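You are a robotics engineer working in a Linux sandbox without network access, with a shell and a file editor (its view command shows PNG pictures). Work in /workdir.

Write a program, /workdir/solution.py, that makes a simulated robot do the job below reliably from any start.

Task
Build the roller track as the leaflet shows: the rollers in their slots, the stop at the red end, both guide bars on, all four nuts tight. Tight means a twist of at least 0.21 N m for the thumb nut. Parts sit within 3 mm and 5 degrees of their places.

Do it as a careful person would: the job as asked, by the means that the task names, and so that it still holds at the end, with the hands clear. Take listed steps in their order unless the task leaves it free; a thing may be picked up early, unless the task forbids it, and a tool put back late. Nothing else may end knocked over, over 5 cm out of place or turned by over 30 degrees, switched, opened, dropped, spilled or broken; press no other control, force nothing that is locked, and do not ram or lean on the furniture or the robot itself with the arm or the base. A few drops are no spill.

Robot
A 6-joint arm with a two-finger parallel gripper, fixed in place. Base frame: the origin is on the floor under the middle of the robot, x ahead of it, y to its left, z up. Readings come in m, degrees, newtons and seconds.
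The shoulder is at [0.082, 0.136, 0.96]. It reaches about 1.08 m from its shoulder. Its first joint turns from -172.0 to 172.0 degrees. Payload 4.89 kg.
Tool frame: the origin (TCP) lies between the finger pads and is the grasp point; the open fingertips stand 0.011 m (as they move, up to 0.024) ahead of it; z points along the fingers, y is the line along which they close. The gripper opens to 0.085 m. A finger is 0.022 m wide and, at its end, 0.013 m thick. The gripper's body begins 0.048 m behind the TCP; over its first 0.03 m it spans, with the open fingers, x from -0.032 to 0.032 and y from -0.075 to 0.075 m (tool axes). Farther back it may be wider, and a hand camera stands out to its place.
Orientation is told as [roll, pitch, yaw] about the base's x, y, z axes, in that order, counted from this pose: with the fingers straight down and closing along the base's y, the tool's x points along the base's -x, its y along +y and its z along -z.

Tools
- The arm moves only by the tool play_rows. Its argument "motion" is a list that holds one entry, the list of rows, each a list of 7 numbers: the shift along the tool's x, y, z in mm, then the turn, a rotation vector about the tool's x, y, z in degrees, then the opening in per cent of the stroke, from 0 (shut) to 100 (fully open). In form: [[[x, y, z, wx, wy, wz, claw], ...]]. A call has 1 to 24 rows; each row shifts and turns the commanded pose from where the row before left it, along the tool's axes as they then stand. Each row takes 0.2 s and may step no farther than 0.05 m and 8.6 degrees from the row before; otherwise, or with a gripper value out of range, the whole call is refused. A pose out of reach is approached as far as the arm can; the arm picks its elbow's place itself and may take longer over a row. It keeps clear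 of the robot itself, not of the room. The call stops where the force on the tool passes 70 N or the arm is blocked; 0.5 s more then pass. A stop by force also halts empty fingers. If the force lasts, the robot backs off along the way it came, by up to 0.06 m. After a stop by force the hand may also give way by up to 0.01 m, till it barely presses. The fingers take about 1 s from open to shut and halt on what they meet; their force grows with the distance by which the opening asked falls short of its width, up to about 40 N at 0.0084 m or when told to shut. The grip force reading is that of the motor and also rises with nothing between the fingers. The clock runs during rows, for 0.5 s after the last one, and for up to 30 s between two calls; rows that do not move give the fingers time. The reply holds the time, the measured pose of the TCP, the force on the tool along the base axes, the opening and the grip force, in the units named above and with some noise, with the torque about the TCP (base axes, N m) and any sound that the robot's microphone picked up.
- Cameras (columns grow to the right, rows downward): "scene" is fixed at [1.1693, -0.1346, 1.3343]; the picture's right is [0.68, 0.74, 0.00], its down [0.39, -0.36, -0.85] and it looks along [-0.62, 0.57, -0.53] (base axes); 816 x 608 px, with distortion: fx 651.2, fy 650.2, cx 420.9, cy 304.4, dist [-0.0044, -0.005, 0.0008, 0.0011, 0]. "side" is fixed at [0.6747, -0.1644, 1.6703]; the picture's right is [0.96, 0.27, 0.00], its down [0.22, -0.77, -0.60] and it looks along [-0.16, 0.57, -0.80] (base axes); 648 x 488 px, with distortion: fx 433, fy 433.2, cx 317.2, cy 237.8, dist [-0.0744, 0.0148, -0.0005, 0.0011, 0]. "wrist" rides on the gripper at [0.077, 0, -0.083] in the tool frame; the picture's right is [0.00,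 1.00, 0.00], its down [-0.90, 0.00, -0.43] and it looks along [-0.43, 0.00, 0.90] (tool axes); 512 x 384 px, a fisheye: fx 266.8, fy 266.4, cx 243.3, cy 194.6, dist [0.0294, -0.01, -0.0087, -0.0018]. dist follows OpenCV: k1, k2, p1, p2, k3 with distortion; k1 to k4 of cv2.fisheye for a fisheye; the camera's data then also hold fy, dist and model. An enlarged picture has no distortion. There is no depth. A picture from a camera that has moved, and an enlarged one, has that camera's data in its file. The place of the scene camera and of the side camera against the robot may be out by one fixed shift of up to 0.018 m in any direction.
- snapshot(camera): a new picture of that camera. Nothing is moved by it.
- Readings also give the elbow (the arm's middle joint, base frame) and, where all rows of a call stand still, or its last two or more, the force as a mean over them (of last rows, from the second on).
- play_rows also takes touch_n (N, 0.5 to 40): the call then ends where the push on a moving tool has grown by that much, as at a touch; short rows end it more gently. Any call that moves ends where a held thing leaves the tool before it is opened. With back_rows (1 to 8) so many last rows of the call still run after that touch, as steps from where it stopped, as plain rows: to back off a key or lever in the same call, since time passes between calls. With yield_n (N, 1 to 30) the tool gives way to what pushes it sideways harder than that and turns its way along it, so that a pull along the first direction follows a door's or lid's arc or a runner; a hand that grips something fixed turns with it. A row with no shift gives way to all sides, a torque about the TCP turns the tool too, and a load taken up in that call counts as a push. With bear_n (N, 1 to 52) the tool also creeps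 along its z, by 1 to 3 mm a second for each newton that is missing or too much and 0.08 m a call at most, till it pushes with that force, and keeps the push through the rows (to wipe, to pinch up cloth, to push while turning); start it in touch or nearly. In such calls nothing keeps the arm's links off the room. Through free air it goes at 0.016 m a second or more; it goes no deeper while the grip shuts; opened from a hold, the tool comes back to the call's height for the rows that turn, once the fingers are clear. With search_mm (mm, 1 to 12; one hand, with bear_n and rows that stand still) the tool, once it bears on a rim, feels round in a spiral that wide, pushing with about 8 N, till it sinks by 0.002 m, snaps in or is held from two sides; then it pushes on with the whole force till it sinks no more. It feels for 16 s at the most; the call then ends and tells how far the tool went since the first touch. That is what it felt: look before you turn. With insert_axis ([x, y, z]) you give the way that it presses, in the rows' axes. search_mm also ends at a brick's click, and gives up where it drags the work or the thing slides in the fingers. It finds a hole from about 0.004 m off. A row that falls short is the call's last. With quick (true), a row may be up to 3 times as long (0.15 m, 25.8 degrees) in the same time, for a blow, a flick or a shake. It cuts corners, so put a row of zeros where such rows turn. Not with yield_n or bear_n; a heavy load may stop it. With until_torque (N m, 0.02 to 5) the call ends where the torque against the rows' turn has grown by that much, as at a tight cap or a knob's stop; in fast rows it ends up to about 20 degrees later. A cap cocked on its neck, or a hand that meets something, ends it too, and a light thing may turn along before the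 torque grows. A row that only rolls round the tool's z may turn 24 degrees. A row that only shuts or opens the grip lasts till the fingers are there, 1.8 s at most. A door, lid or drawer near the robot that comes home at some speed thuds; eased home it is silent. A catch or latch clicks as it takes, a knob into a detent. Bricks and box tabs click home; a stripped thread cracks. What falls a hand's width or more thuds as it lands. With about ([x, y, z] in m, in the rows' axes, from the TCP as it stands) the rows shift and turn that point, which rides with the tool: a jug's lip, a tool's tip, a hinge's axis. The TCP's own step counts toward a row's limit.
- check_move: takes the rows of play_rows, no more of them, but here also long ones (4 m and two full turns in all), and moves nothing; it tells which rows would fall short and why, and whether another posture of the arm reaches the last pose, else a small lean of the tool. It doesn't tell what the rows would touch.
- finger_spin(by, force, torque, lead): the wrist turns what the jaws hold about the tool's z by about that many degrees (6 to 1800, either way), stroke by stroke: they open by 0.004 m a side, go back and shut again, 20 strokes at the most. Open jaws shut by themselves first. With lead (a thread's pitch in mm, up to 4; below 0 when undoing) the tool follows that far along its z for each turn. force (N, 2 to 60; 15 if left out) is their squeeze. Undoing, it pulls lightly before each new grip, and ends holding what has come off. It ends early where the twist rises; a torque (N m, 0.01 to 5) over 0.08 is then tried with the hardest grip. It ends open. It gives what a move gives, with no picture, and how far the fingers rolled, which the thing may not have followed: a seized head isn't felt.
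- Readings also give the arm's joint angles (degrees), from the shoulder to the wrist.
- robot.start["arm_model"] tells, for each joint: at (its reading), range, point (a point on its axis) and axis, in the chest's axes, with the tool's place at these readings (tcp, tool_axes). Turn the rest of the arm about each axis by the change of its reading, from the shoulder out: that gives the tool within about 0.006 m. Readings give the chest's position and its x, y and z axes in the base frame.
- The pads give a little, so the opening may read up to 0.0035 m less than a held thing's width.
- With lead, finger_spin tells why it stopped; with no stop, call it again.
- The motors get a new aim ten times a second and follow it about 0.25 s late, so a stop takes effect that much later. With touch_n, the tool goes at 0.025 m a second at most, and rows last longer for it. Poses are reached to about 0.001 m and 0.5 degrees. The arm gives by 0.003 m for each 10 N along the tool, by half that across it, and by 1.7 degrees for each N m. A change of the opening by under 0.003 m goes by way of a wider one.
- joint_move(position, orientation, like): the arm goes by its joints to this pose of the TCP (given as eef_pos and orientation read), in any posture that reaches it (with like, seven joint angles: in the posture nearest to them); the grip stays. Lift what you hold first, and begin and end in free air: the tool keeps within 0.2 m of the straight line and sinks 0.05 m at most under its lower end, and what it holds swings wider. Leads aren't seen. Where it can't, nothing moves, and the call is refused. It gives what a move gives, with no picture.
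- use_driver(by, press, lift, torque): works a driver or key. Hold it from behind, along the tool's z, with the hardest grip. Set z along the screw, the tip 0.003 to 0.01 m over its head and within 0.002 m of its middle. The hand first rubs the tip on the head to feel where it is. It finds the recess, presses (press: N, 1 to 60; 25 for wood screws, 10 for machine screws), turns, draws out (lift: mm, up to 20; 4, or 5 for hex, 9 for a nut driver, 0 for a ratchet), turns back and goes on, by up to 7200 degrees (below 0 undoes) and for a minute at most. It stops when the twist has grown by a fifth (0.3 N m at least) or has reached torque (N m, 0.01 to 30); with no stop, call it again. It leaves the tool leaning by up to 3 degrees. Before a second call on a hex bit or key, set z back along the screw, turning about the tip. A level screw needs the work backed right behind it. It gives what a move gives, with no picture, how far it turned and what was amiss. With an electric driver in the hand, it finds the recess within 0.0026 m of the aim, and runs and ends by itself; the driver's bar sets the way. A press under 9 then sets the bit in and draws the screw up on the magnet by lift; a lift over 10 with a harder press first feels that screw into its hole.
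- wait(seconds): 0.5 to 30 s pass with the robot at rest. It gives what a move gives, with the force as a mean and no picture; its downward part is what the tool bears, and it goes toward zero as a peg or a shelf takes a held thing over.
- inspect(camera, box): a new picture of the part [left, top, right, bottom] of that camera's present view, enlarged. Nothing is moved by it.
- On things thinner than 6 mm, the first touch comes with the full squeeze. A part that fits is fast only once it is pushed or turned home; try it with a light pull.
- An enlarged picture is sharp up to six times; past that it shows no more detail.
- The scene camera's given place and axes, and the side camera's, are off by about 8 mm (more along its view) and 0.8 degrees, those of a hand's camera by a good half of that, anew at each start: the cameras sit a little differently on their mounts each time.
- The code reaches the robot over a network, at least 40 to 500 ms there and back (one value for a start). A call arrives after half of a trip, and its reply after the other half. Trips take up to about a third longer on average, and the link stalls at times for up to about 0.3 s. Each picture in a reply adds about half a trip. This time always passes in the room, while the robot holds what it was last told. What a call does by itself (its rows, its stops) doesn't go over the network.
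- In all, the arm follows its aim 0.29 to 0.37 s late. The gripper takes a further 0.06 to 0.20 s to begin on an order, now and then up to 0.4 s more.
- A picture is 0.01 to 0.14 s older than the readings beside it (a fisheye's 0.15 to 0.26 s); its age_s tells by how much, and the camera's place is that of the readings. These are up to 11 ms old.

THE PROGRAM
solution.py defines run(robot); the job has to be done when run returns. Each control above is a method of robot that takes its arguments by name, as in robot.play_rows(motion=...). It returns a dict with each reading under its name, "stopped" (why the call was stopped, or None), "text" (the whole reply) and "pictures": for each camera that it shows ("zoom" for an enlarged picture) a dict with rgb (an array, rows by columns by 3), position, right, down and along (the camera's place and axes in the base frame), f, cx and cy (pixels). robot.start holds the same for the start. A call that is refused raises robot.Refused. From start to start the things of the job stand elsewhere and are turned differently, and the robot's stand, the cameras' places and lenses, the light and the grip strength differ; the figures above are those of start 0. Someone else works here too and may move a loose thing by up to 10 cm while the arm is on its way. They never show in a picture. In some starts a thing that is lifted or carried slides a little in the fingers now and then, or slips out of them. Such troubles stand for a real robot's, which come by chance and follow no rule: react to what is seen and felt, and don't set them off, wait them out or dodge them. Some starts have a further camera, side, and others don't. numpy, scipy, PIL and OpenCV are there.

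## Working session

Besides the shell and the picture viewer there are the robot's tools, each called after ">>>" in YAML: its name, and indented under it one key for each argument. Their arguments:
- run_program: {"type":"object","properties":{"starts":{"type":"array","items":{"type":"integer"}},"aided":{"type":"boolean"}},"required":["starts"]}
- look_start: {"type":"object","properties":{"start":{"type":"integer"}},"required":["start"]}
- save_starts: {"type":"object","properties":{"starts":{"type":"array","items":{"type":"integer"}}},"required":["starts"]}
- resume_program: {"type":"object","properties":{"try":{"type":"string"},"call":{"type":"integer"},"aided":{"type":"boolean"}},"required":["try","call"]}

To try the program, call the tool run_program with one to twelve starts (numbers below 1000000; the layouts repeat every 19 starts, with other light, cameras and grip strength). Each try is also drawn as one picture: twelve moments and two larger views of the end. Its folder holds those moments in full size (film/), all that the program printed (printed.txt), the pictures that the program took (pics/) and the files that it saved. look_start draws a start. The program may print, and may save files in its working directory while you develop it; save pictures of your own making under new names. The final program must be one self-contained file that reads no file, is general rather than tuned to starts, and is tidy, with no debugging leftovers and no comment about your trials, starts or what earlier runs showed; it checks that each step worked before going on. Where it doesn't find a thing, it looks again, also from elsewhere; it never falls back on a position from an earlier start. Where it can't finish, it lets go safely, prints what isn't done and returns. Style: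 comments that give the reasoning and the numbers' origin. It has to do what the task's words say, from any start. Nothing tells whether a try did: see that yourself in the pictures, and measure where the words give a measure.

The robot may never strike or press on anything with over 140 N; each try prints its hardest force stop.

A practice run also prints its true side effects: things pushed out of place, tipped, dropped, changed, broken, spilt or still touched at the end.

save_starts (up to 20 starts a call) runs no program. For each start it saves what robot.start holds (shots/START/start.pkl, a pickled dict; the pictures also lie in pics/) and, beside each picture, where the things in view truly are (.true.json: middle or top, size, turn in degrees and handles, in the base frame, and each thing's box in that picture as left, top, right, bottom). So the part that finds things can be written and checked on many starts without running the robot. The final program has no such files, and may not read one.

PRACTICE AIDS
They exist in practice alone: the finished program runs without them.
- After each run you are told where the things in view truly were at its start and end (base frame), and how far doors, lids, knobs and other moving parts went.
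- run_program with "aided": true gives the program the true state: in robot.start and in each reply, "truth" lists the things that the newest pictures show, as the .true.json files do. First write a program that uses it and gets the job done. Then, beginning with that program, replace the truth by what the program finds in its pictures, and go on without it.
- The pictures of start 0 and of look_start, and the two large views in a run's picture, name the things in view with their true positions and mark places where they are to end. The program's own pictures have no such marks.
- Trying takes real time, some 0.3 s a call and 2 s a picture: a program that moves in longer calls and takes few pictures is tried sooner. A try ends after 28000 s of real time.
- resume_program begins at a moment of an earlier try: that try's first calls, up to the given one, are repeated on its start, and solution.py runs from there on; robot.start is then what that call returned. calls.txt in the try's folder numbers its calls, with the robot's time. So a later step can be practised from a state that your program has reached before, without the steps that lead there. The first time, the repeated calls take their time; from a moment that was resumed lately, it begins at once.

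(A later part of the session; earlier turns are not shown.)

```bash
cd /workdir && cat src/00_head.py src/10_camera.py src/20_arm.py
```

```text
"""Builds the roller track: eight rollers, the end stop, two guide bars, four thumb nuts.

The wrist camera is first calibrated on the track's frame, which also gives the frame's place.
Each part is then found, looked at again just before the grasp, measured once more in the
hand, set in by touch, and checked in a picture. Lengths are in m, angles in degrees.
"""
import itertools
from contextlib import suppress
from dataclasses import dataclass
from functools import cached_property

import cv2
import numpy as np
from scipy import ndimage
from scipy.optimize import least_squares
from scipy.spatial.transform import Rotation

MM = 0.001
UP = np.array([0.0, 0.0, 1.0])
BENCH_HEIGHT = 0.74  # a standard bench; only the first guess of the calibration

# The frame, measured in close pictures. Its axes: origin on the bench under its middle,
# x toward the red end, z up.
SLOT_X = np.arange(-4, 5) * 45 * MM  # eight roller slots, then the stop's
SLOT_FLOOR = 32 * MM
RAIL_Y, RAIL_HALF_WIDTH, RAIL_HALF_LENGTH, RAIL_TOP = 91 * MM, 11 * MM, 200 * MM, 45 * MM
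RAIL_INNER = RAIL_Y - RAIL_HALF_WIDTH
STUD_X, STUD_TOP = 157.5 * MM, 74 * MM
STOP_TOP, BAR_TOP = 74 * MM, 61 * MM  # when they are built in
THREAD_START = 67 * MM  # a nut's foot drops this low on its stud before the thread takes it
CROSS_PIECES = [(-170 * MM, 15 * MM, 5.5 * MM), (0.0, 15 * MM, 5.5 * MM),  # x, half width, top
                (180 * MM, 12 * MM, SLOT_FLOOR)]  # the last is the red one


class Failure(Exception):
    """The job cannot be finished."""


class Mishap(Exception):
    """A step went wrong, and may be begun again."""


# ---------------------------------------------------------------------------- geometry

def unit(vector):
    return vector / np.maximum(np.linalg.norm(vector, axis=-1, keepdims=True), 1e-12)


def wrap(angle):
    return (angle + 180.0) % 360.0 - 180.0


def turn(axis, angle):
    return Rotation.from_rotvec(np.asarray(axis, float) * angle, degrees=True).as_matrix()


def heading(vector):
    return np.degrees(np.arctan2(vector[1], vector[0]))


def level(angle):
    """The level unit vector with this heading."""
    return turn(UP, angle)[:, 0]


def swing(start, end):
    """The rotation vector of the shortest turn from one direction to another."""
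    axis = np.cross(start, end)
    return unit(axis) * np.degrees(np.arctan2(np.linalg.norm(axis), np.dot(start, end)))


def soften(misses, scale):
    """Misses whose squares grow only slowly beyond scale, so that stray points count little."""
    return np.sign(misses) * scale * np.sqrt(np.log1p((misses / scale) ** 2))


class Pose:
    """A place p and axes R (as columns); it maps its own coordinates to the outer ones."""

    def __init__(self, p, R):
        self.p, self.R = np.array(p, float), np.array(R, float)

    def __call__(self, points):
        return np.asarray(points, float) @ self.R.T + self.p

    def __matmul__(self, other):
        return Pose(self(other.p), self.R @ other.R)

    def inverse(self):
        return Pose(-self.R.T @ self.p, self.R.T)

    def local(self, points):
        return (np.asarray(points, float) - self.p) @ self.R

    def shifted(self, shift):
        return Pose(self.p + shift, self.R)

    def raised(self, height):
        return self.shifted(height * UP)

    def nudged(self, step):
        """Shifted (mm) and turned (degrees) along its own axes."""
        return self @ Pose(np.asarray(step[:3]) * MM, turn(step[3:], 1.0))


ORIGIN = Pose([0, 0, 0], np.eye(3))
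NOWHERE = np.zeros((0, 3))
FINGERS_DOWN = np.diag([-1.0, 1.0, -1.0])


def tool_axes(yaw, lean=(0.0, 0.0, 0.0)):
    """Fingers down and the camera looking toward yaw, then leaned by a rotation vector."""
    return turn(lean, 1.0) @ turn(UP, yaw) @ FINGERS_DOWN


def lean_toward(direction, angle):
    """The lean that swings the fingertips toward this heading."""
    return np.cross(-UP, level(direction)) * angle


def box(xs, ys, zs):
    return np.array(list(itertools.product(xs, ys, zs)), float)


def rounded_box(half, radius):
    corner = np.asarray(half) - radius + radius * unit(box((0, 1), (0, 1), (0, 1))[1:])
    return np.vstack([signs * corner for signs in box((-1, 1), (-1, 1), (-1, 1))])


def cylinder(radius, half_length, axis):
    """Two rings of points; the axis is x (0) or z (2)."""
    rings = [[radius * np.cos(a), radius * np.sin(a), z] for z in (-half_length, half_length)
             for a in np.arange(32) * np.pi / 16]
    return np.roll(rings, 1 if axis == 0 else 0, axis=1)


# ---------------------------------------------------------------------------- the hand

FULL_OPENING = 85.6 * MM
FINGER_HALF_WIDTH, FINGER_THICKNESS = 11 * MM, 13 * MM


def tip_reach(opening):
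    """How far the fingertips stand ahead of the TCP, found by touching the bench."""
    return np.interp(opening / MM, [0, 15, 30, 43, 60, 85], [23.9, 24.2, 23.6, 22.1, 18.8, 10.8]) * MM


def hand_outline(opening):
    """Convex bodies that cover the hand in the wrist camera's picture, in the tool's axes."""
    inner, tip = opening / 2 / MM, tip_reach(opening) / MM
    finger = box((-11.5, 11.5), (inner - 0.3, inner + 15), (tip - 38, tip + 1))
    knuckle = box((-19, 19), (inner + 4, inner + 34), (tip - 50, tip - 32))
    links = np.vstack([box((-19, 19), (inner + 3, inner + 45), (tip - 45,)), box((-19, 19), (8, 78), (-60,))])
    palm = box((-32, 15), (-40, 40), (-60, -50))
    return [body * [1, side, 1] * MM for body in (finger, knuckle, links) for side in (-1, 1)] + [palm * MM]
# ---------------------------------------------------------------------------- pictures

class View:
    """A picture with its camera; the camera's axes are right, down and along."""

    def __init__(self, picture, tint=(1.0, 1.0, 1.0)):
        self.tint = np.asarray(tint, np.float32)  # the bench's colour, which counts as grey
        self.tool, self.opening = None, 0.0  # the hand, in a picture of the wrist camera
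        self.rgb = np.ascontiguousarray(picture["rgb"])
        axes = np.array([picture["right"], picture["down"], picture["along"]], float).T
        self.stated = Pose(picture["position"], Rotation.from_matrix(axes).as_matrix())
        self.camera = self.stated
        self.focal = np.array([picture["f"], picture.get("fy", picture["f"])])
        self.centre = np.array([picture["cx"], picture["cy"]])
        # The fixed cameras only give a first hint, so their slight distortion is ignored.
        self.fisheye = np.array(picture["dist"]) if picture.get("model") == "fisheye" else None
        self.size = np.array(self.rgb.shape[1::-1])

    def _bend(self, angle):
        return angle * (1 + np.polyval([*self.fisheye[::-1], 0.0], angle ** 2))

    def project(self, points, camera=None):
        seen = (camera or self.camera).local(points)
        flat, depth = seen[..., :2], seen[..., 2:]
        if self.fisheye is None:
            return flat / np.maximum(depth, MM) * self.focal + self.centre
        angle = np.arctan2(np.linalg.norm(flat, axis=-1, keepdims=True), depth)
        return unit(flat) * self._bend(np.minimum(angle, 1.3)) * self.focal + self.centre

    def flatten(self, pixels):
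        """Where the pixels' rays meet the plane one unit ahead of the camera."""
        flat = (np.asarray(pixels, float) - self.centre) / self.focal
        if self.fisheye is None:
            return flat
        radius = np.linalg.norm(flat, axis=-1, keepdims=True)
        angle = radius
        for _ in range(6):
            angle = angle + radius - self._bend(angle)
        return unit(flat) * np.tan(np.minimum(angle, 1.3))

    def rays(self, pixels):
        flat = self.flatten(pixels)
        return unit(np.concatenate([flat, np.ones_like(flat[..., :1])], axis=-1)) @ self.camera.R.T

    def at_height(self, pixels, height):
        rays = self.rays(pixels)
        drop = np.minimum(rays[..., 2:], -0.05)  # rays to the horizon end far away
        return self.camera.p + rays * (height - self.camera.p[2]) / drop

    def inside(self, pixels, margin=2):
        return np.all((pixels >= margin) & (pixels <= self.size - 1 - margin), axis=-1)

    def sees(self, points, margin=2):
        pixels = self.project(points)
        column, row = np.moveaxis(np.clip(np.round(pixels), 0, self.size - 1).astype(int), -1, 0)
        return self.inside(pixels, margin) & ~self.hidden[row, column]

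    @cached_property
    def balanced(self):
        return cv2.GaussianBlur(self.rgb.astype(np.float32), (0, 0), 0.7) / self.tint

    @cached_property
    def hidden(self):
        """Where the hand or the lens's rim covers the picture."""
        mask = np.zeros(self.size[::-1], np.uint8)
        if self.fisheye is not None:
            rows, columns = np.indices(mask.shape)
            mask[np.hypot(columns - self.centre[0], rows - self.centre[1]) > self.focal[0]] = 1
        if self.tool is not None:
            for corners in hand_outline(self.opening):
                self.paint(mask, self.tool(corners))
        return mask > 0

    @cached_property
    def colours(self):
        """Masks by the ratios of red and blue to green, which shade and brightness don't alter."""
        red, green, blue = np.moveaxis(np.log(self.balanced + 6), 2, 0)  # 6 calms dark pixels
        warm, cool = red - green, blue - green
        light, grey = self.balanced.mean(axis=2), np.hypot(warm, cool) < 0.2
        bench = np.percentile(light[grey & ~self.hidden], 60) if np.any(grey & ~self.hidden) else 0.0
        masks = {"blue": cool - warm > 0.42,
                 "red": warm + 0.6 * cool > 0.45,
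                 "yellow": (cool < -0.4) & (warm < -0.29 * cool),
                 "brass": (warm - cool > 0.2) & (cool < -0.12),
                 "paper": (warm > 0.035) & (np.abs(cool) < 0.12),
                 "grey": grey, "bare": grey & (light > 0.65 * bench),
                 "black": (np.hypot(warm, cool) < 0.35) & (light < 0.58 * bench)}
        masks["black"] &= ~masks["brass"]
        masks["wood"] = ndimage.binary_opening(masks["brass"] & ~masks["yellow"], iterations=2)
        return {name: mask & ~self.hidden for name, mask in masks.items()}

    def paint(self, mask, corners, value=1):
        """Fills the picture of the convex body with these corners."""
        pixels = np.clip(self.project(corners), -4000, 4000)
        if self.fisheye is not None:  # straight edges bend, so follow them in steps
            ring = corners[cv2.convexHull(pixels.astype(np.float32), returnPoints=False)[:, 0]]
            pixels = self.project(np.linspace(ring, np.roll(ring, -1, axis=0), 9, axis=1))
            cv2.fillPoly(mask, [np.round(pixels.reshape(-1, 2)).astype(np.int32)], value)
        else:
            cv2.fillConvexPoly(mask, cv2.convexHull(np.round(pixels).astype(np.int32)), value)
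        return mask

    def cover(self, corners):
        return self.paint(np.zeros(self.size[::-1], np.uint8), corners) > 0


def sample(image, pixels):
    """The image's values at a 2-D array of pixels, interpolated; 0 outside."""
    pixels = np.clip(pixels, -9, 9999).astype(np.float32)
    return cv2.remap(image, pixels[..., 0], pixels[..., 1], cv2.INTER_LINEAR)


def shown_as(colour, points, views):
    """For each point, whether any of the views shows this colour there."""
    return np.any([sample(view.colours[colour] * 1.0, view.project(points)[None])[0] > 0.9
                   for view in views], axis=0)


def widened(mask, pixels):
    return cv2.dilate(mask.astype(np.uint8), np.ones((2 * pixels + 1,) * 2, np.uint8)) > 0
# ---------------------------------------------------------------------------- the arm

STROKE = 72  # of a quick turn: three rows that roll as far as a row may


def split(R):
    """The yaw and the lean of these tool axes; the inverse of tool_axes."""
    lean = swing(-UP, R[:, 2])
    return heading((turn(lean, -1.0) @ R @ FINGERS_DOWN)[:, 0]), lean


class Arm:
    """Straight moves of the tool, the grip, and pictures of the wrist camera."""

    def __init__(self, robot):
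        self.robot, self.claw = robot, 100.0
        self._note(robot.start)
        self.rim = View(robot.start["pictures"]["wrist"])  # the lens, for aiming enlargements
        self.lens = self.pose.inverse() @ self.rim.stated
        self.mount = ORIGIN  # the camera's true pose within its stated one, once calibrated
        self.tint = np.ones(3)
        # The links' lengths, from the joints' axes in the robot's own model.
        model = robot.start["arm_model"]
        points, axes = np.array(model["point"]), np.array(model["axis"])
        self.shoulder = points[0] + robot.start["chest position"]
        self.sideways = (model["tcp"] - points[0]) @ axes[1]
        in_plane = points - np.outer(points @ axes[1], axes[1])
        self.span = sum(np.linalg.norm(in_plane[i] - in_plane[j]) for i, j in ((1, 3), (3, 4)))
        self.wrist_link = np.linalg.norm(np.cross(points[6] - points[5], axes[6]))
        self.hand_length = (model["tcp"] - points[5]) @ axes[6]

    def _note(self, reply):
        self.reply, self.width = reply, reply["grip_width"]
        if "passed its limit" in (reply.get("stopped") or ""):  # DEV
            import traceback  # DEV
            log("FORCE", [f.name for f in traceback.extract_stack()[-6:]], reply["time_s"])  # DEV
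        self.force = np.array(reply.get("mean force", reply["contact_force"]), float)
        turned = Rotation.from_euler("xyz", reply["orientation"], degrees=True).as_matrix()
        self.pose = Pose(reply["eef_pos"], turned @ FINGERS_DOWN)
        return reply

    def posture(self, pose):
        """The first and the last joint's angle at this pose, and the reach left to spare."""
        wrist = pose([0, 0, -self.hand_length]) - self.shoulder
        radius = max(np.hypot(*wrist[:2]), 2 * self.sideways)
        first = heading(wrist) - np.degrees(np.arcsin(self.sideways / radius))
        link = unit(np.cross(pose.R[:, 2], level(first + 90)))
        inner = wrist - self.sideways * level(first + 90) - self.wrist_link * link
        last = -heading(pose.R.T @ -link)
        return first, last, self.span - np.linalg.norm(inner)

    def reaches(self, pose):
        """A nearly straight arm moves poorly, so 8 mm of the reach stay unused."""
        _, last, spare = self.posture(pose)
        return spare > 8 * MM and abs(last) < 168

    def within_reach(self, pose):
        """The pose, drawn toward the shoulder as far as the arm needs it."""
        inward = -level(heading(pose.p - self.shoulder))
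        for _ in range(3):
            pose = pose.shifted(inward * max(0.0, 10 * MM - self.posture(pose)[2]))
        return pose

    def play(self, steps, **options):
        """Plays steps (mm, degrees) with the present grip; gives why it stopped, or None."""
        rows = [[*map(float, step), float(self.claw)] for step in steps]
        for start in range(0, len(rows), 24):
            if self._note(self.robot.play_rows(motion=[rows[start:start + 24]], **options))["stopped"]:
                break
        return self.reply["stopped"]

    def steps(self, targets, stride):
        """Steps through the targets, turning the way that keeps the last joint in its range."""
        steps, start = [], self.pose
        for target in targets:
            (yaw, lean), (end_yaw, end_lean) = split(start.R), split(target.R)
            (first, last, _), (end_first, end_last, _) = self.posture(start), self.posture(target)
            by_joints = (end_first - first) - (end_last - last)
            spin = by_joints + wrap(end_yaw - yaw - by_joints)
            angle = np.hypot(spin, np.linalg.norm(end_lean - lean))
            count = int(np.ceil(max(np.linalg.norm(target.p - start.p) / stride, angle / 8, 1e-9)))
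            here = start
            for share in np.arange(1, count + 1) / count:
                there = Pose(start.p + share * (target.p - start.p),
                             tool_axes(yaw + share * spin, lean + share * (end_lean - lean)))
                step = here.inverse() @ there
                steps.append([*step.p / MM, *Rotation.from_matrix(step.R).as_rotvec(degrees=True)])
                here = there
            start = target
        return steps

    def move(self, *targets, stride=45 * MM):
        """Moves through free air, and comes to rest."""
        stopped = self.play(self.steps(targets, stride) + [np.zeros(6)] * 2)
        if stopped or np.linalg.norm(self.pose.p - targets[-1].p) > 15 * MM:
            raise Mishap(stopped or "a move fell short")

    def settle(self, target, tolerance=0.3 * MM):
        """The joints stick by about a millimetre, but the readings are true: correct by them."""
        for _ in range(5):
            miss = target.inverse() @ self.pose
            angle = Rotation.from_matrix(miss.R).magnitude()
            if np.hypot(*miss.p[:2]) < tolerance > abs(miss.p[2]) / 2 and angle * 0.1 < tolerance:
                break
            self.move(target, stride=10 * MM)

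    def back_off(self, distance):
        self.move(self.within_reach(self.pose.nudged([0, 0, -distance / MM, 0, 0, 0])), stride=15 * MM)

    def feel(self, target, force):
        """Moves slowly toward the target until the push grows by force; says if it did."""
        return bool(self.play(self.steps([target], 3 * MM), touch_n=force))

    def grip(self, opening):
        self.claw = float(np.clip(100 * opening / FULL_OPENING, 0, 100))
        return self.play([np.zeros(6)] * 3)

    def search(self, radius):
        """Bears down on the rim of a hole, and feels round for the hole."""
        self.play([np.zeros(6)] * 3, bear_n=6, search_mm=radius / MM, insert_axis=(-UP @ self.pose.R).tolist())

    def spin(self, opening, torque):
        """One quick clockwise stroke: shuts, turns, opens, turns back. Says if the twist stopped it."""
        rest, ahead = [np.zeros(6)] * 2, [np.array([0, 0, 0, 0, 0, STROKE / 3])] * 3
        self.claw = 0.0
        stopped = self.play(rest + ahead + rest, until_torque=torque)
        log("  stroke", stopped and stopped[:60], self.force, self.reply["ft_torque"], self.width / MM, self.reply["time_s"])  # DEV
        self.claw = 100 * opening / FULL_OPENING
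        return self.play(rest + [-step for step in ahead if not stopped]) or stopped

    def turn_until(self, angle, torque):
        """Turns clockwise at 10 degrees a second; says if the twist reached this torque."""
        twist = np.mean([self.robot.wait(seconds=0.5)["ft_torque"][2] for _ in range(4)])  # it is noisy
        stopped = self.play([[0, 0, 0, 0, 0, 2]] * (angle // 2), until_torque=max(0.1, float(torque - twist)))
        return "torque" in (stopped or "")

    def _view(self, picture):
        view = View(picture, self.tint)
        view.camera = view.stated @ self.mount
        view.tool, view.opening = view.stated @ self.lens.inverse(), self.width
        return view

    def picture(self):
        return self._view(self.robot.snapshot(camera="wrist")["pictures"]["wrist"])

    def close_up(self, point, half):
        """An enlarged picture round this point, half so many pixels to each side."""
        pixel = self.rim.project(np.asarray(point), self.pose @ self.lens @ self.mount)
        pixel = np.clip(pixel, half, self.rim.size - half).astype(int)
        area = [int(edge) for edge in (*(pixel - half), *(pixel + half))]
        return self._view(self.robot.inspect(camera="wrist", box=area)["pictures"]["zoom"])

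    def vantage(self, point, height, yaw, slant=10.0, lean=0.0):
        """The tool pose whose camera sees the point from this height, slant degrees ahead."""
        R = tool_axes(yaw, lean_toward(yaw, lean))
        camera = point + height * (UP - np.tan(np.radians(slant)) * level(yaw))
        return Pose(camera - R @ self.lens.p, R)
```

```bash
cd /workdir && cat src/25_parts.py
```

```text
# ---------------------------------------------------------------------------- the parts

@dataclass(eq=False)
class Kind:
    """A kind of part. Its axes: origin in its middle, x along it, z up."""
    name: str
    colour: str
    body: np.ndarray  # the convex body of that colour
    half: np.ndarray  # half its whole length, width and height
    tips: float  # how high over its middle the fingertips are to grip it
    grips: tuple  # where along it it may be gripped, the best first
    pitch: float  # how far the hand may lean along it,
    roll: float  # and across it
    entry: float = 0.0  # how far above its place it is still clear of the frame


ROLLER = Kind("roller", "blue", cylinder(12.5 * MM, 73 * MM, 0), np.array([98, 12.5, 12.5]) * MM,
              -7 * MM, (0, 20 * MM, 40 * MM, 55 * MM), 30, 16, 25 * MM)
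STOP = Kind("end stop", "red", rounded_box((78, 7.9, 21), 1.8) * MM, np.array([98, 8, 21]) * MM,
            -2 * MM, (0, 20 * MM, 40 * MM), 30, 24, 17 * MM)
# The fingers must come down between two rollers, which lie 45 mm apart.
BAR = Kind("guide bar", "yellow", box((-200, 200), (-10, 10), (-8, 8)) * MM, np.array([200, 10, 8]) * MM,
           -5 * MM, (67.5 * MM, 112.5 * MM), 0, 8, 33 * MM)
# A nut is as dark as the frame and the fingers, so it is known by the brass ring in its top.
NUT = Kind("thumb nut", "brass", cylinder(4.5 * MM, 0, 2) + 9 * MM * UP, np.array([14, 14, 9]) * MM,
           -4 * MM, (0,), 50, 0, 11 * MM)
KNOB = cylinder(13.5 * MM, 6 * MM, 2) + 3 * MM * UP  # a nut's black knob,
COLLAR = cylinder(8 * MM, 3 * MM, 2) - 6 * MM * UP  # and the brass collar under it
# A nut that has fallen may rest on the rims of both, on its side or upside down.
NUT_ATTITUDES = [turn(UP, yaw) @ turn((0, 1, 0), tilt) for tilt in range(0, 181, 45)
                 for yaw in range(0, 360, 15 if tilt % 180 else 360)]
NUT_MATCH = 680  # mm2; a nut in full view gives about 900, shaded wood up to 600
# The stop or a bar may fall on its side. Its axes then still have z up.
TIPPED = {STOP: Kind("end stop", "red", STOP.body[:, [0, 2, 1]], STOP.half[[0, 2, 1]], 1 * MM, (0,), 0, 0),
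          BAR: Kind("guide bar", "yellow", BAR.body[:, [0, 2, 1]], BAR.half[[0, 2, 1]],
                    3 * MM, (0, 40 * MM, 80 * MM), 0, 0)}


def upright(pose):
    return pose.R[2, 2] > 0.99


def righting_pitch(axis):
    """The hand's pitch at which a held nut with this axis (tool's axes) stands most upright.

    Gives also the tilt that is left. Beyond these pitches the camera or the palm meets the bench.
    """
    pitch = np.degrees(np.arctan2(axis[0], -axis[2]))
    return np.clip(pitch, -25, 50), abs(pitch - np.clip(pitch, -25, 50))


def strips(view, colour, height, length, width):
    """Straight strips of this colour, taken to lie at this height."""
    labels, count = ndimage.label(view.colours[colour])
    found = []
    for label in np.flatnonzero(np.bincount(labels.ravel())[1:] > 120) + 1:
        pixels = np.argwhere(labels == label)[:, ::-1]
        points = view.at_height(pixels[::1 + len(pixels) // 3000], height)[:, :2]
        points = points[np.linalg.norm(points - view.camera.p[:2], axis=1) < 2.5]
        enough = max(40, len(points) // 6)
        while len(points) > enough:  # parts that touch make one patch: peel them off in turn
            best = np.zeros(len(points), bool)
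            for angle in range(0, 180, 2):
                across = points @ level(angle)[:2]
                order = np.sort(across)
                start = order[np.argmax(np.searchsorted(order, order + width) - np.arange(len(order)))]
                if np.sum((across >= start) & (across < start + width)) > best.sum():
                    best = (across >= start) & (across < start + width)
            middle = points[best].mean(axis=0)
            axis = np.linalg.svd(points[best] - middle, full_matrices=False)[2][0]
            along, across = (points - middle) @ axis, (points - middle) @ [-axis[1], axis[0]]
            low, high = np.percentile(along[best], [0.3, 99.7])
            if 0.4 * length < high - low < 1.5 * length and across[best].std() > 3.5 * MM:
                middle += axis * (low + high) / 2
                found.append(Pose([*middle, height], turn(UP, heading(axis))))
            points = points[~best & (np.abs(across) > 0.7 * width)]
    return found


def spots(view, mask, height, least, most):
    """The middles of the mask's patches that have a radius in this range at this height."""
    labels, _ = ndimage.label(mask)
    found = []
    for label, window in enumerate(ndimage.find_objects(labels), 1):
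        pixels = np.argwhere(labels[window] == label)[:, ::-1] + [window[1].start, window[0].start]
        points = view.at_height(pixels, height)
        if least < np.linalg.norm(points - points.mean(axis=0), axis=1).max() < most:
            found.append(points.mean(axis=0))
    return found


def rings(view, height):
    """Small brass spots at this height in the middle of a grey disc that stands out dark."""
    light = view.balanced.mean(axis=2)
    circle = cylinder(1.0, 0, 2)[None, :32]
    found = []
    for middle in spots(view, widened(view.colours["brass"], 1), height, 2 * MM, 11 * MM):
        disc, beyond = (view.project(middle + circle * radius * MM) for radius in (9.5, 24))
        darkest, dark = np.percentile(sample(light, disc), [15, 85])
        if (sample(view.colours["grey"] * 1.0, disc).mean() > 0.85 and darkest > 0.5 * dark
                and np.mean(sample(light, beyond) > 1.15 * dark) > 0.4):
            found.append(middle)
    return found


def match_nut(view, middle):
    """Lays a drawing of a nut in each attitude on the black and the brass near this point.

    Gives for each how well it covers them (mm2, brass counting double), and on which ray.
    """
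    step, reach, half = 0.5 * MM, 28, 36  # the drawing's pixel; in pixels, its play and its size
    plane = Pose(middle, turn(swing(UP, unit(view.camera.p - middle)), 1.0))
    xs, ys = np.meshgrid(*[np.arange(-reach - half, reach + half + 1) * step] * 2)
    masks = np.dstack([view.colours["black"], view.colours["brass"]]).astype(np.float32)
    seen = 2 * sample(masks, view.project(plane(np.dstack([xs, ys, 0 * xs])))) - 1
    scores, rays = [], []
    for attitude in NUT_ATTITUDES:
        axes = plane.R.T @ attitude
        layers = [(COLLAR, (0, 2)), (KNOB, (1, 0)), (NUT.body, (0, 2))]
        drawing = np.zeros((2 * half + 1, 2 * half + 1, 2), np.float32)
        for body, weights in layers if axes[2, 2] > 0 else layers[1::-1]:  # the farthest first
            corners = np.round(body @ axes[:2].T / step + half).astype(np.int32)
            cv2.fillConvexPoly(drawing, cv2.convexHull(corners), weights)
        drawn = drawing.any(axis=2)
        drawing[widened(drawn, 6) & ~widened(drawn, 2)] = (-1, -0.5)  # round it both colours end
        _, best, _, at = cv2.minMaxLoc(cv2.matchTemplate(seen, drawing, cv2.TM_CCORR))
        scores.append(best * (step / MM) ** 2)
        rays.append(unit(plane([*(np.array(at) - reach) * step, 0]) - view.camera.p))
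    return np.array(scores), rays


def fallen_nuts(view, height):
    """The brass or black spots at this height on which a drawing of a nut fits."""
    black = ndimage.binary_opening(view.colours["black"], iterations=2)
    found = (spots(view, view.colours["brass"], height, 4 * MM, 14 * MM)
             + spots(view, black, height, 9 * MM, 22 * MM))
    return [Pose(middle, np.eye(3)) for middle in found if match_nut(view, middle)[0].max() > NUT_MATCH]


def sight(view, kind, height):
    """Rough poses of the parts of this kind in a view, if their middles lie at this height."""
    if kind is NUT:
        return [Pose(top - NUT.half[2] * UP, np.eye(3)) for top in rings(view, height + NUT.half[2])]
    return strips(view, kind.colour, height, 2 * kind.body[:, 0].max(), 2.6 * kind.half[1:].max())


def outline_points(view, kind, pose):
    """Points on the rim of the part's colour near where it should be, to a fraction of a pixel."""
    mask = view.colours[kind.colour]
    labels, _ = ndimage.label(mask)
    touched = np.bincount(labels[view.cover(pose(kind.body))], minlength=1)
    touched[0] = 0
    mask = ndimage.binary_fill_holes(np.isin(labels, np.flatnonzero(touched > 0.1 * touched.max())))
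    rim = mask & ~ndimage.binary_erosion(mask, border_value=1) & ~widened(view.hidden, 4)
    rim &= view.cover(pose(kind.body + np.sign(kind.body) * [30 * MM, 10 * MM, 0]))
    pixels = np.argwhere(rim)[:, ::-1].astype(float)
    pixels = pixels[view.inside(pixels, 5)]
    pixels = pixels[::1 + 2 * (len(pixels) // 700)]  # an odd stride takes from both sides
    if len(pixels) < 20:
        return np.zeros((0, 2))
    # A mask's rim depends on the colours beside it; the steepest change across it does not.
    soft = cv2.GaussianBlur(mask.astype(np.float32), (0, 0), 2.0)
    outward = -unit(sample(np.dstack(np.gradient(soft)[::-1]), pixels[None])[0])
    steps = np.arange(-2.5, 4.1, 0.5)
    profile = sample(view.balanced, pixels[:, None] + outward[:, None] * steps[:, None])
    profile -= 0.8 * profile.mean(axis=2, keepdims=True)  # grey edges near by must not draw it off
    change = np.linalg.norm(np.gradient(profile, axis=1), axis=2)
    weight = np.maximum(change - 0.7 * change.max(axis=1, keepdims=True), 0) + 1e-6
    return pixels + outward * (weight @ steps / weight.sum(axis=1))[:, None]


def hull_misses(corners, rays):
    """How far (mm) rays pass outside a convex body; all in the camera's axes."""
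    flat = corners[:, :2] / np.maximum(corners[:, 2:], 5 * MM)
    ring = corners[cv2.convexHull(flat.astype(np.float32), returnPoints=False)[:, 0]]
    normals = unit(np.cross(np.roll(ring, -1, axis=0), ring))  # of the planes through the rim
    return np.max(rays @ normals.T, axis=1) * np.linalg.norm(corners.mean(axis=0)) / MM


def outline_misses(view, flat, kind, pose):
    """How far (mm) the rays through the flattened points pass outside the part's colour."""
    rays = unit(np.column_stack([flat, np.ones(len(flat))]))
    if kind is ROLLER:  # its blue ends at the black caps, on the side that faces the camera
        eye, rays = pose.local(view.camera.p), rays @ view.camera.R.T @ pose.R
        half, radius = kind.body.max(axis=0)[:2]
        slant = np.linalg.norm(rays[:, 1:], axis=1)
        nearest = -(rays[:, 1:] @ eye[1:]) / slant ** 2
        aside = np.linalg.norm(eye[1:] + nearest[:, None] * rays[:, 1:], axis=1)
        met = nearest - np.sqrt(np.maximum(radius ** 2 - aside ** 2, (0.3 * radius) ** 2)) / slant
        return np.maximum(aside - radius, (np.abs(eye[0] + met * rays[:, 0]) - half) * slant) / MM
    # A box's side may lie in deep shade, and then the rim of its top is what shows.
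    whole, top = (hull_misses(view.camera.local(pose(body)), rays)
                  for body in (kind.body, kind.body[kind.body[:, 2] > 0]))
    return np.where(np.abs(top) < np.abs(whole), top, whole)


def fit_part(kind, views, guess, spread):
    """The pose whose outline lies best on the part's in all the views, and its mean miss (mm).

    spread says how far (mm, degrees) the part may be from the guess along its own axes.
    Where no pose fits, it gives None for the pose.
    """
    def misses(step, scale):
        pose = guess.nudged(step[:6])
        # A view's points share their errors, so each view counts as about ten measurements.
        found = [soften(outline_misses(view, flat, kind, pose) - step[6], scale) * np.sqrt(10 / len(flat))
                 for view, flat in outlines]
        return np.concatenate(found + [0.2 * step / spread])

    outlines = [(view, view.flatten(outline_points(view, kind, guess))) for view in views]
    if min(len(flat) for _, flat in outlines) < 20:
        return None, np.inf
    spread = np.array([*spread, 0.15])  # blur makes the whole outline a little fat or thin
    # Only the ends tell the place along the part, and only from near by: try a range first.
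    slides = [np.array([x, 0, 0, 0, 0, 0, 0.0]) for x in np.linspace(-2, 2, 17) * spread[0]]
    fits = []
    for step in sorted(slides, key=lambda step: np.sum(misses(step, 3.0)[:-7] ** 2))[:2]:
        for scale in (3.0, 1.0, 0.4):
            result = least_squares(misses, step, args=(scale,), max_nfev=25, x_scale=spread)
            step = result.x
        fits.append((result.cost, len(fits), step))
    pose, misfit = guess.nudged(min(fits)[2][:6]), 0.0
    for view, flat in outlines:
        place = view.cover(pose(kind.body)) & ~view.hidden
        miss = np.abs(outline_misses(view, flat, kind, pose))
        if place.sum() < 100 or view.colours[kind.colour][place].mean() < 0.6 or np.median(miss) > 1.5:
            return None, np.inf
        misfit += np.minimum(miss, 2.0).mean() / len(outlines)
    return pose, misfit


def slide_to_hole(view, bar):
    """The bar slid along itself so that a hole lies where this view shows one, or None.

    Its ends are too far apart for one close picture, and the holes are what has to fit.
    """
    nearest = np.sign(bar.local(view.camera.p)[0]) * STUD_X
    xs, ys = np.meshgrid(nearest + np.arange(-30, 30, 0.25) * MM, np.arange(-7, 7.1, 0.25) * MM)
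    points = bar(np.dstack([xs, ys, np.full_like(xs, BAR.half[2])]))
    pixels, seen = view.project(points), view.sees(points)
    colour = sample(view.balanced, pixels)
    yellow = colour[..., 1] - colour[..., 2]  # low in the hole's shade and in what shows through it
    labels, count = ndimage.label(seen & (yellow < 0.6 * np.median(yellow[seen]))) if seen.any() else (0, 0)
    for label in range(1, count + 1):
        low, high = xs[labels == label].min(), xs[labels == label].max()
        if 6 * MM < high - low < 9.5 * MM and np.ptp(ys[labels == label]) < 10 * MM:
            return bar.shifted(((low + high) / 2 - nearest) * bar.R[:, 0])
    return None


def slide_to_ring(view, nut):
    """The nut slid across itself so that its brass ring lies where this view shows it, or None."""
    step = 0.15 * MM
    xs, ys = np.meshgrid(*[np.arange(-110, 111) * step] * 2)
    colour = np.log(sample(view.balanced, view.project(nut(np.dstack([xs, ys, 0 * xs + NUT.half[2]])))) + 6)
    brass = np.clip((colour[..., 0] - colour[..., 2]) / 0.4, 0, 1)
    radius = np.hypot(xs, ys)[65:-65, 65:-65] / MM
    # The bore shows more or less of its brass wall, so only the ring's outer rim is matched.
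    ring, beyond = (3.3 < radius) & (radius < 4.5), (4.5 <= radius) & (radius < 6.5)
    match = cv2.matchTemplate(brass, (ring / ring.sum() - beyond / beyond.sum()).astype(np.float32), cv2.TM_CCORR)
    _, best, _, at = cv2.minMaxLoc(match)
    nut = Pose(nut([*(np.array(at) - 65) * step, 0]), nut.R)
    top = view.project(nut(NUT.body * [2, 2, 1]))[None]  # the yellow of a bar is not ringed in grey
    log("ring", best, float(sample(view.colours["grey"] * 1.0, top).mean()))  # DEV
    return nut if best > 0.3 and sample(view.colours["grey"] * 1.0, top).mean() > 0.5 else None


def measure(kind, views, guess, spread):
    """The pose of a part that is known to lie near the guess, or None."""
    if kind is NUT:
        return slide_to_ring(views[-1], guess) if upright(guess) else guess
    part, _ = fit_part(kind, views, guess, spread)
    return slide_to_hole(views[-1], part) if kind is BAR and part is not None else part


def on_ray(view, pose, height):
    """The level pose at this height that shows at the same spot of the view."""
    return Pose(view.at_height(view.project(pose.p), height), turn(UP, heading(pose.R[:, 0])))


def crossing(views, rays, lowest):
    """Where the rays of two views meet; a point that is nearly as low as it can be is put there."""
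    eye = views[0].camera.p
    distance = np.linalg.lstsq(np.column_stack([rays[0], -rays[1]]), views[1].camera.p - eye, rcond=None)[0][0]
    if eye[2] + distance * rays[0][2] < lowest + 3.5 * MM:
        distance = (lowest - eye[2]) / rays[0][2]
    return eye + distance * rays[0]


def study_nut(views, rough, bench):
    """The pose of a nut from two views, or None. Where it stands upright, its ring tells it best."""
    trials = [[match_nut(view, on_ray(views[0], rough, bench + height).p) for view in views]
              for height in (0.01, 0.035, 0.06)]
    (scores, first), (others, second) = max(trials, key=lambda trial: np.max(trial[0][0] + trial[1][0]))
    scores = (scores + others) / 2
    best = 0 if scores[0] > 0.85 * scores.max() else np.argmax(scores)
    log("  nut", int(best), int(scores[0]), int(scores[1:].max()), int(np.argmax(scores[1:]) + 1))  # DEV
    attitude = NUT_ATTITUDES[best]
    depth = -np.min(np.vstack([KNOB, COLLAR]) @ attitude[2])
    nut = Pose(crossing(views, [first[best], second[best]], bench + depth), attitude)
    if best:
        return nut if scores[best] > NUT_MATCH else None
    seen = [slide_to_ring(view, nut) for view in views]
    if None in seen:
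        return None
    rays = [unit(nut(NUT.half[2] * UP) - view.camera.p) for view, nut in zip(views, seen)]
    return Pose(crossing(views, rays, bench + 2 * depth) - depth * UP, attitude)


def study(kind, views, rough, bench):
    """How a loose part lies, from two views: its kind as it lies, and its pose or None.

    It is tried upright and on its side, on the bench and on top of other things.
    """
    if kind is NUT:
        return kind, study_nut(views, rough, bench)
    found, best, least = kind, None, 1.0
    for rise, lying in itertools.product((8 * MM * (kind is ROLLER), 0.025, 0.045), (kind, TIPPED.get(kind))):
        if lying is not None and least > 0.35:  # the outline is no sharper than that
            guess = on_ray(views[0], rough, bench + lying.half[2] + rise)
            part, misfit = fit_part(lying, views, guess, [8, 5, 8, 0.01 if kind is ROLLER else 1, 4, 5])
            log("  trial", lying is kind, rise, misfit)  # DEV
            if misfit < least:
                found, best, least = lying, part, misfit
    if best is not None and best.p[2] < bench + found.half[2] + 2.5 * MM:
        best = on_ray(views[0], best, bench + found.half[2])
    return found, best


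def squared(kind, held):
    """A part's pose in the tool's axes once the flat pads have centred and straightened it."""
    side = np.array([0.0, np.sign(held.R[1, 1]), 0.0])
    R = held.R if kind is NUT else turn(swing(held.R[:, 1], side), 1.0) @ held.R
    return Pose(held.p * [1, 0, 1], R)


def apart(kind, one, other):
    """How far two sightings are apart; a long part may be seen only in part."""
    along, across, _ = np.abs(one.local(other.p))
    return np.hypot(max(0.0, along - 0.5 * kind.half[0] * (kind is BAR)), across)


def same_part(kind, one, other):
    along, across, _ = np.abs(one.local(other.p))
    return along < 1.2 * kind.half[0] and across < 1.6 * kind.half[1:].max()
```

```bash
cd /workdir && cat src/30_frame.py src/40_room.py
```

```text
# ---------------------------------------------------------------------------- the frame

def frame_boxes():
    """The rails' teeth and the cross pieces, each as (x from, x to, y from, y to, height)."""
    mouth = 6 * MM  # half a slot's width at the top of its chamfers
    starts = [-RAIL_HALF_LENGTH, *(SLOT_X + mouth)]
    ends = [*(SLOT_X - mouth), RAIL_HALF_LENGTH]
    teeth = [(x0, x1, y - RAIL_HALF_WIDTH, y + RAIL_HALF_WIDTH, RAIL_TOP)
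             for y in (-RAIL_Y, RAIL_Y) for x0, x1 in zip(starts, ends)]
    return teeth, [(x - half, x + half, -RAIL_INNER, RAIL_INNER, top) for x, half, top in CROSS_PIECES]


def frame_edges(view, frame):
    """Points on the frame's outline against the bench in this view, and their outward normals.

    A side that faces away from the camera ends in its top edge, any other at the bench.
    """
    teeth, crosses = frame_boxes()
    edges = [([x, y, top], [0, side, 0]) for x0, x1, y0, y1, top in teeth
             for y, side in ((y0, -1), (y1, 1)) for x in np.linspace(x0, x1, 6)[1:-1]
             if abs(y) > RAIL_Y or not any(c0 < x < c1 for c0, c1, *_ in crosses)]
    edges += [([x, y, top], [side, 0, 0]) for x0, x1, y0, y1, top in crosses
              for x, side in ((x0, -1), (x1, 1)) for y in np.linspace(y0, y1, 26)[2:-2]]
    points, normals = np.array(edges, float).swapaxes(0, 1)
    points[:, 2] *= np.sum((points - frame.local(view.camera.p)) * normals, axis=1) > 0
    seen = view.sees(frame(points), 8)
    return points[seen], normals[seen]


def edge_contrast(view, frame, places, gap):
    """For places near the frame's, how many edge points are lighter gap mm outside than inside."""
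    points, normals = frame_edges(view, frame)
    if len(points) < 40:
        return np.zeros(len(places))
    green = view.rgb[..., 1]  # red is dark in it; yellow must be no lighter than the bench
    grey = np.log(np.minimum(green, np.percentile(green, 70)).astype(np.float32) + 10)
    outer, inner = (sample(grey, view.project([place(points + side * gap * MM * normals)
                                               for place in places])) for side in (1, -1))
    return np.tanh((outer - inner) / 0.3).sum(axis=1)


def align_frame(view, frame, gap, shifts, heights, yaws):
    """Of these shifts (mm) and turns of the frame, the one with most contrast, and that."""
    places = [frame.nudged([x, y, z, 0, 0, yaw])
              for x, y, z, yaw in itertools.product(shifts, shifts, heights, yaws)]
    contrast = edge_contrast(view, frame, places, gap)
    return places[np.argmax(contrast)], contrast.max()


def spot_frame(view):
    """The frame as it appears in one picture from above, or None.

    Any red strip may be its cross piece; the right one has the frame's edges running from it.
    The height is left free: it takes up the camera's error along its view.
    """
    x, _, top = CROSS_PIECES[-1]
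    steps = np.arange(-3, 4)
    found = []
    for strip in strips(view, "red", BENCH_HEIGHT + top, 2 * RAIL_INNER, 24 * MM):
        for side in (-90, 90):
            R = turn(UP, heading(strip.R[:, 0]) + side)
            guess = Pose([*strip.p[:2], BENCH_HEIGHT] - x * R[:, 0], R)
            found.append(align_frame(view, guess, 8, 7 * steps, (-10, 0, 10), 2 * steps))
    frame, contrast = max(found, key=lambda entry: entry[1], default=(None, 0.0))
    if contrast < 120:  # of about 250 edge points
        return None
    for gap in (5, 3):
        frame, _ = align_frame(view, frame, gap, gap * steps / 2, gap * steps[1:-1], gap * steps / 8)
    return frame


def crisp_edges(view, frame):
    """The frame's top edges that hide the shade at their foot: points, directions, normals."""
    points, normals = frame_edges(view, frame)
    crisp = np.sum(unit(points - frame.local(view.camera.p)) * normals, axis=1) > 0.22
    return points[crisp], np.cross(UP, normals[crisp]), normals[crisp]


def finger_edges():
    """The same for the outline of the wide open pads, in the tool's axes."""
    inner, tip, half = 41.9, 9.2, 9.5  # mm, as the rounded pads show in calibrated pictures
    edges = []
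    for side in (-1, 1):
        edges += [([half, side * y, tip], [0, 1, 0], [0, 0, 1]) for y in inner + np.arange(2.0, 5.1)]
        edges += [([x, side * inner, tip], [1, 0, 0], [0, -side, 0]) for x in np.arange(-6, 7, 2.0)]
        edges += [([-half, side * inner, z], [0, 0, 1], [0, -side, 0]) for z in tip - np.arange(5, 32, 3.0)]
    points, along, normals = np.array(edges).swapaxes(0, 1)
    return points * MM, along, normals


def match_edges(view, body, edges, reach):
    """For points on the edges of a dark body, the nearby step from dark to light.

    Gives the points in the body's axes, the pixels found and the edges' normals there.
    """
    points, along, normals = edges
    pixels = view.project(body(points))
    across = unit(view.project(body(points + along * MM)) - pixels)[:, ::-1] * [1, -1]
    outward = view.project(body(points + normals * MM)) - pixels
    across *= np.sign(np.sum(across * outward, axis=1))[:, None]
    span = max(3, int(reach * view.focal[0] / np.linalg.norm(view.camera.p - body.p)))
    steps = np.arange(-span, span + 1)
    green = cv2.GaussianBlur(view.rgb[..., 1].astype(np.float32), (0, 0), 1.0)  # red is dark here
    lines = pixels[:, None] + across[:, None] * steps[:, None]
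    profile = sample(green, lines)
    slope = np.gradient(profile, axis=1)
    peak = np.argmax(slope[:, 1:-1] * np.exp(-(steps[1:-1] / span) ** 2), axis=1) + 1
    rows = np.arange(len(points))
    before, top, after = (slope[rows, peak + k] for k in (-1, 0, 1))
    offset = steps[peak] + 0.5 * (after - before) / np.maximum(2 * top - before - after, 1e-3)
    good = (top > 0.07 * profile[rows, peak]) & (top > 3) & (top >= np.maximum(before, after))
    good &= view.inside(lines[:, 0]) & view.inside(lines[:, -1])
    return points[good], (pixels + across * offset[:, None])[good], across[good]


def calibrate(views, apparent, bench):
    """Fits the frame's place and the wrist camera's mounting error to the edges in the views.

    apparent is the frame as it shows with the hand turned as in the first view; views turned
    against that set the camera's error apart from the frame's place, and the near fingers set
    its shift apart from its tilt. Gives the frame, the camera's true pose within its stated
    one, and the share of the frame's edge points that agree to 0.4 mm.
    """
    def unpack(x):
        return frame.nudged([x[0], x[1], 0, 0, 0, x[2]]), ORIGIN.nudged(x[3:9])

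    def misses(x, matches):
        place, mount = unpack(x)
        found = []
        for view, body, points, pixels, normals in matches:
            points = (body or place)(points)
            miss = np.sum((view.project(points, view.stated @ mount) - pixels) * normals, axis=1)
            distance = np.linalg.norm(points - view.stated.p, axis=1)
            found.append((miss + x[9]) / view.focal[0] * distance / MM)  # blur fattens dark things
        return np.concatenate(found)

    # A first guess: the sideways error of the camera that fits all the views at once.
    first = views[0].tool.R
    errors = box(np.arange(-21, 22, 1.5) * MM, np.arange(-21, 22, 1.5) * MM, (apparent.p[2] - bench,))
    contrast = sum(edge_contrast(view, apparent, [apparent.shifted((first - view.tool.R) @ error)
                                                  for error in errors], 3) for view in views)
    shift = first @ errors[np.argmax(contrast)]
    frame = apparent.shifted(shift)
    x = np.array([0, 0, 0, *shift @ views[0].stated.R / MM, 0, 0, 0, 0])
    # The mounting is good to about 5 mm and half a degree, which holds it where views don't.
    spread = np.array([99, 99, 99, 5, 5, 5, 0.5, 0.5, 0.5, 0.3])
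    for reach in (5, 3, 3, 2, 1.5):
        place, mount = unpack(x)
        for view in views:
            view.camera = view.stated @ mount
        edges = [crisp_edges(view, place) for view in views]
        matches = [(view, None, *match_edges(view, place, crisp, reach * MM)) for view, crisp in zip(views, edges)]
        fingers = [(view, view.tool, *match_edges(view, view.tool, finger_edges(), reach * MM))
                   for view in views if reach < 5]
        for scale in (reach / 2, reach / 8):
            x = least_squares(lambda x: np.concatenate([soften(misses(x, matches + fingers), scale),
                                                        0.2 * x / spread]), x, max_nfev=30).x
    return *unpack(x), np.sum(np.abs(misses(x, matches)) < 0.4) / sum(len(points) for points, *_ in edges)
# ---------------------------------------------------------------------------- what is in the way

LEAFLET_SIZE, LEAFLET_LEAN = np.array([0.42, 0.297]), 26.0  # an A3 sheet on a stand


def grid(xs, ys, z, spacing):
    """Points all over a level rectangle."""
    lines = [np.linspace(low, high, 2 + int((high - low) / spacing)) for low, high in (xs, ys)]
    return box(*lines, (z,))


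def on_sheet(sheet, eye, rays):
    """How far inside the leaflet's rim these rays from the eye meet its plane."""
    eye, rays = sheet.local(eye), rays @ sheet.R
    met = eye[:2] - rays[:, :2] * eye[2] / np.minimum(rays[:, 2:], -0.01)
    return np.min(LEAFLET_SIZE / 2 - np.abs(met), axis=1)


def find_leaflet(views, frame):
    """The pose of the sheet that best covers the paper in the views, or None where none does."""
    def sheet(x):
        foot = frame.nudged([x[0], x[1], 0, 0, 0, x[2]]).nudged([0, 0, 0, 90 - LEAFLET_LEAN, 0, 0])
        return foot.nudged([0, LEAFLET_SIZE[1] / 2 / MM, 0, 0, 0, 0])

    def covered(x, blur):
        depth = np.concatenate([on_sheet(sheet(x), view.camera.p, ray) for view, ray in zip(views, rays)])
        return 0.5 + 0.5 * np.tanh(depth / blur)

    rays, paper = [], []
    for view in views:
        mask = ndimage.binary_opening(view.colours["paper"], iterations=2)
        pixels = np.argwhere(~view.hidden[::4, ::4])[:, ::-1] * 4
        rays.append(view.rays(pixels))
        paper.append(ndimage.binary_fill_holes(widened(mask, 1))[pixels[:, 1], pixels[:, 0]])
    paper, x = np.concatenate(paper), [0.0, 300.0, 0.0]  # it is sought behind the frame
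    for blur in (60 * MM, 20 * MM, 6 * MM):
        x = least_squares(lambda x: covered(x, blur) - paper, x).x
    inside = covered(x, MM) > 0.5
    return sheet(x) if inside.sum() > 200 and paper[inside].mean() > 0.4 else None


def find_bench_end(view, frame):
    """Where along the frame the bench's colour gives way to the wall's, beyond the plain end."""
    xs = np.arange(-0.8, -0.4, 2 * MM)
    points = frame(box(xs, np.arange(-0.1, 0.35, 5 * MM), (0,)).reshape(len(xs), -1, 3))
    colour = np.log(sample(view.balanced, view.project(points)) + 6)
    hue, seen = colour[..., 2] - colour[..., 0], view.sees(points)
    steps = np.abs(hue[:-4] - hue[4:]) > 0.04
    both = seen[:-4] & seen[4:]
    across = np.sum(steps & both, axis=1) / np.maximum(both.sum(axis=1), 30)
    return xs[2 + np.argmax(across)]  # only the bench's end runs right across


def top_of(kind, pose):
    """Points all over the top of the box round a part."""
    corners = pose(box(*np.outer(kind.half, (-1, 1))))
    flat = Pose(pose.p, turn(UP, heading(pose.R[:, 0])))
    high = flat.local(corners).max(axis=0)
    return flat(grid((-high[0], high[0]), (-high[1], high[1]), high[2], 4 * MM))


def clearance(points, opening):
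    """The gap between the hand and points in the tool's axes; negative where they are inside.

    Each block of the hand reaches back without end, which covers its way in as well.
    """
    inner, tip = opening / 2 / MM, tip_reach(opening) / MM
    blocks = np.array([(-11, 11, inner, inner + 13, tip),  # x from, x to, y from, y to, z to
                       (-19, 19, 0, inner + 38, tip - 32),  # the fingers' links, found by touch
                       (-19, 19, 0, 72, -36),  # their knuckles
                       (-41, 41, 0, 45, -45),  # the palm
                       (-62, 0, 0, 28, -62),  # the plug at the side
                       (0, 108, 0, 20, -66)]) * MM  # the camera
    x, y, z = points[:, :1], np.abs(points[:, 1:2]), points[:, 2:]
    gaps = [blocks[:, 0] - x, x - blocks[:, 1], blocks[:, 2] - y, y - blocks[:, 3], z - blocks[:, 4]]
    return np.max(gaps, axis=0).min(initial=1.0)


@dataclass
class Grasp:
    tool: Pose
    opening: float
    cost: float


def grasps(kind, part, bench):
    """The ways to grip a part, the plainest first."""
    found = []
    width = 2 * kind.half[1]
    fallen = kind is NUT and not upright(part)
    axes = turn(UP, heading(part.R[:, 1]) - 90) if fallen else part.R
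    yaws = range(0, 360, 15) if kind is NUT and abs(part.R[2, 2]) > 0.99 else (0, 180)
    pitches = [pitch for pitch in range(-25 if fallen else -15, 51, 5) if abs(pitch) <= kind.pitch]
    rolls = [roll for roll in (0, -8, 8, -12, 12, -16, 16, -24, 24) if abs(roll) <= kind.roll]
    # The camera stands on the tool's +x side, and there it has to see an end, or a bar's hole.
    shifts = [(side * grip, rank * (2 + side)) for rank, grip in enumerate(kind.grips)
              for side in ((-1,) if kind is BAR or grip == 0 else (-1, 1))]
    for yaw, pitch, roll, (shift, rank), gap in itertools.product(yaws, pitches, rolls, shifts, (6, 3)):
        R = axes @ turn(UP, yaw) @ FINGERS_DOWN @ turn((0, 1, 0), pitch) @ turn((1, 0, 0), roll)
        opening = width + 2 * gap * MM + (kind is STOP) * kind.half[2] * np.sin(np.radians(abs(roll)))
        # The tool's axis passes through the middle of what the pads hold: a roller's axle.
        pivot = 0.0 if kind is ROLLER else (kind.half[2] + kind.tips) / 2
        along = axes @ turn(UP, yaw)[:, 0] * shift
        tips = part([0, 0, pivot]) + along + (pivot - kind.tips) / np.cos(np.radians(pitch)) * R[:, 2]
        lowest = tips[2] - abs(R[2, 0]) * FINGER_HALF_WIDTH - abs(R[2, 1]) * (opening / 2 + FINGER_THICKNESS)
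        short = max(0.0, bench + 2.5 * MM - lowest) / -R[2, 2]
        if short < (3.5 * MM if kind is ROLLER else 12 * MM):
            cost = rank + abs(pitch) / 6 + abs(roll) / 3 + (6 - gap) / 2 + short / MM / 2
            if fallen:  # it is to be set down again as nearly upright as can be
                cost += righting_pitch(part.R[:, 2] @ R)[1] / 2
            found.append(Grasp(Pose(tips - (tip_reach(opening) + short) * R[:, 2], R), opening, cost))
    return sorted(found, key=lambda grasp: grasp.cost)
```

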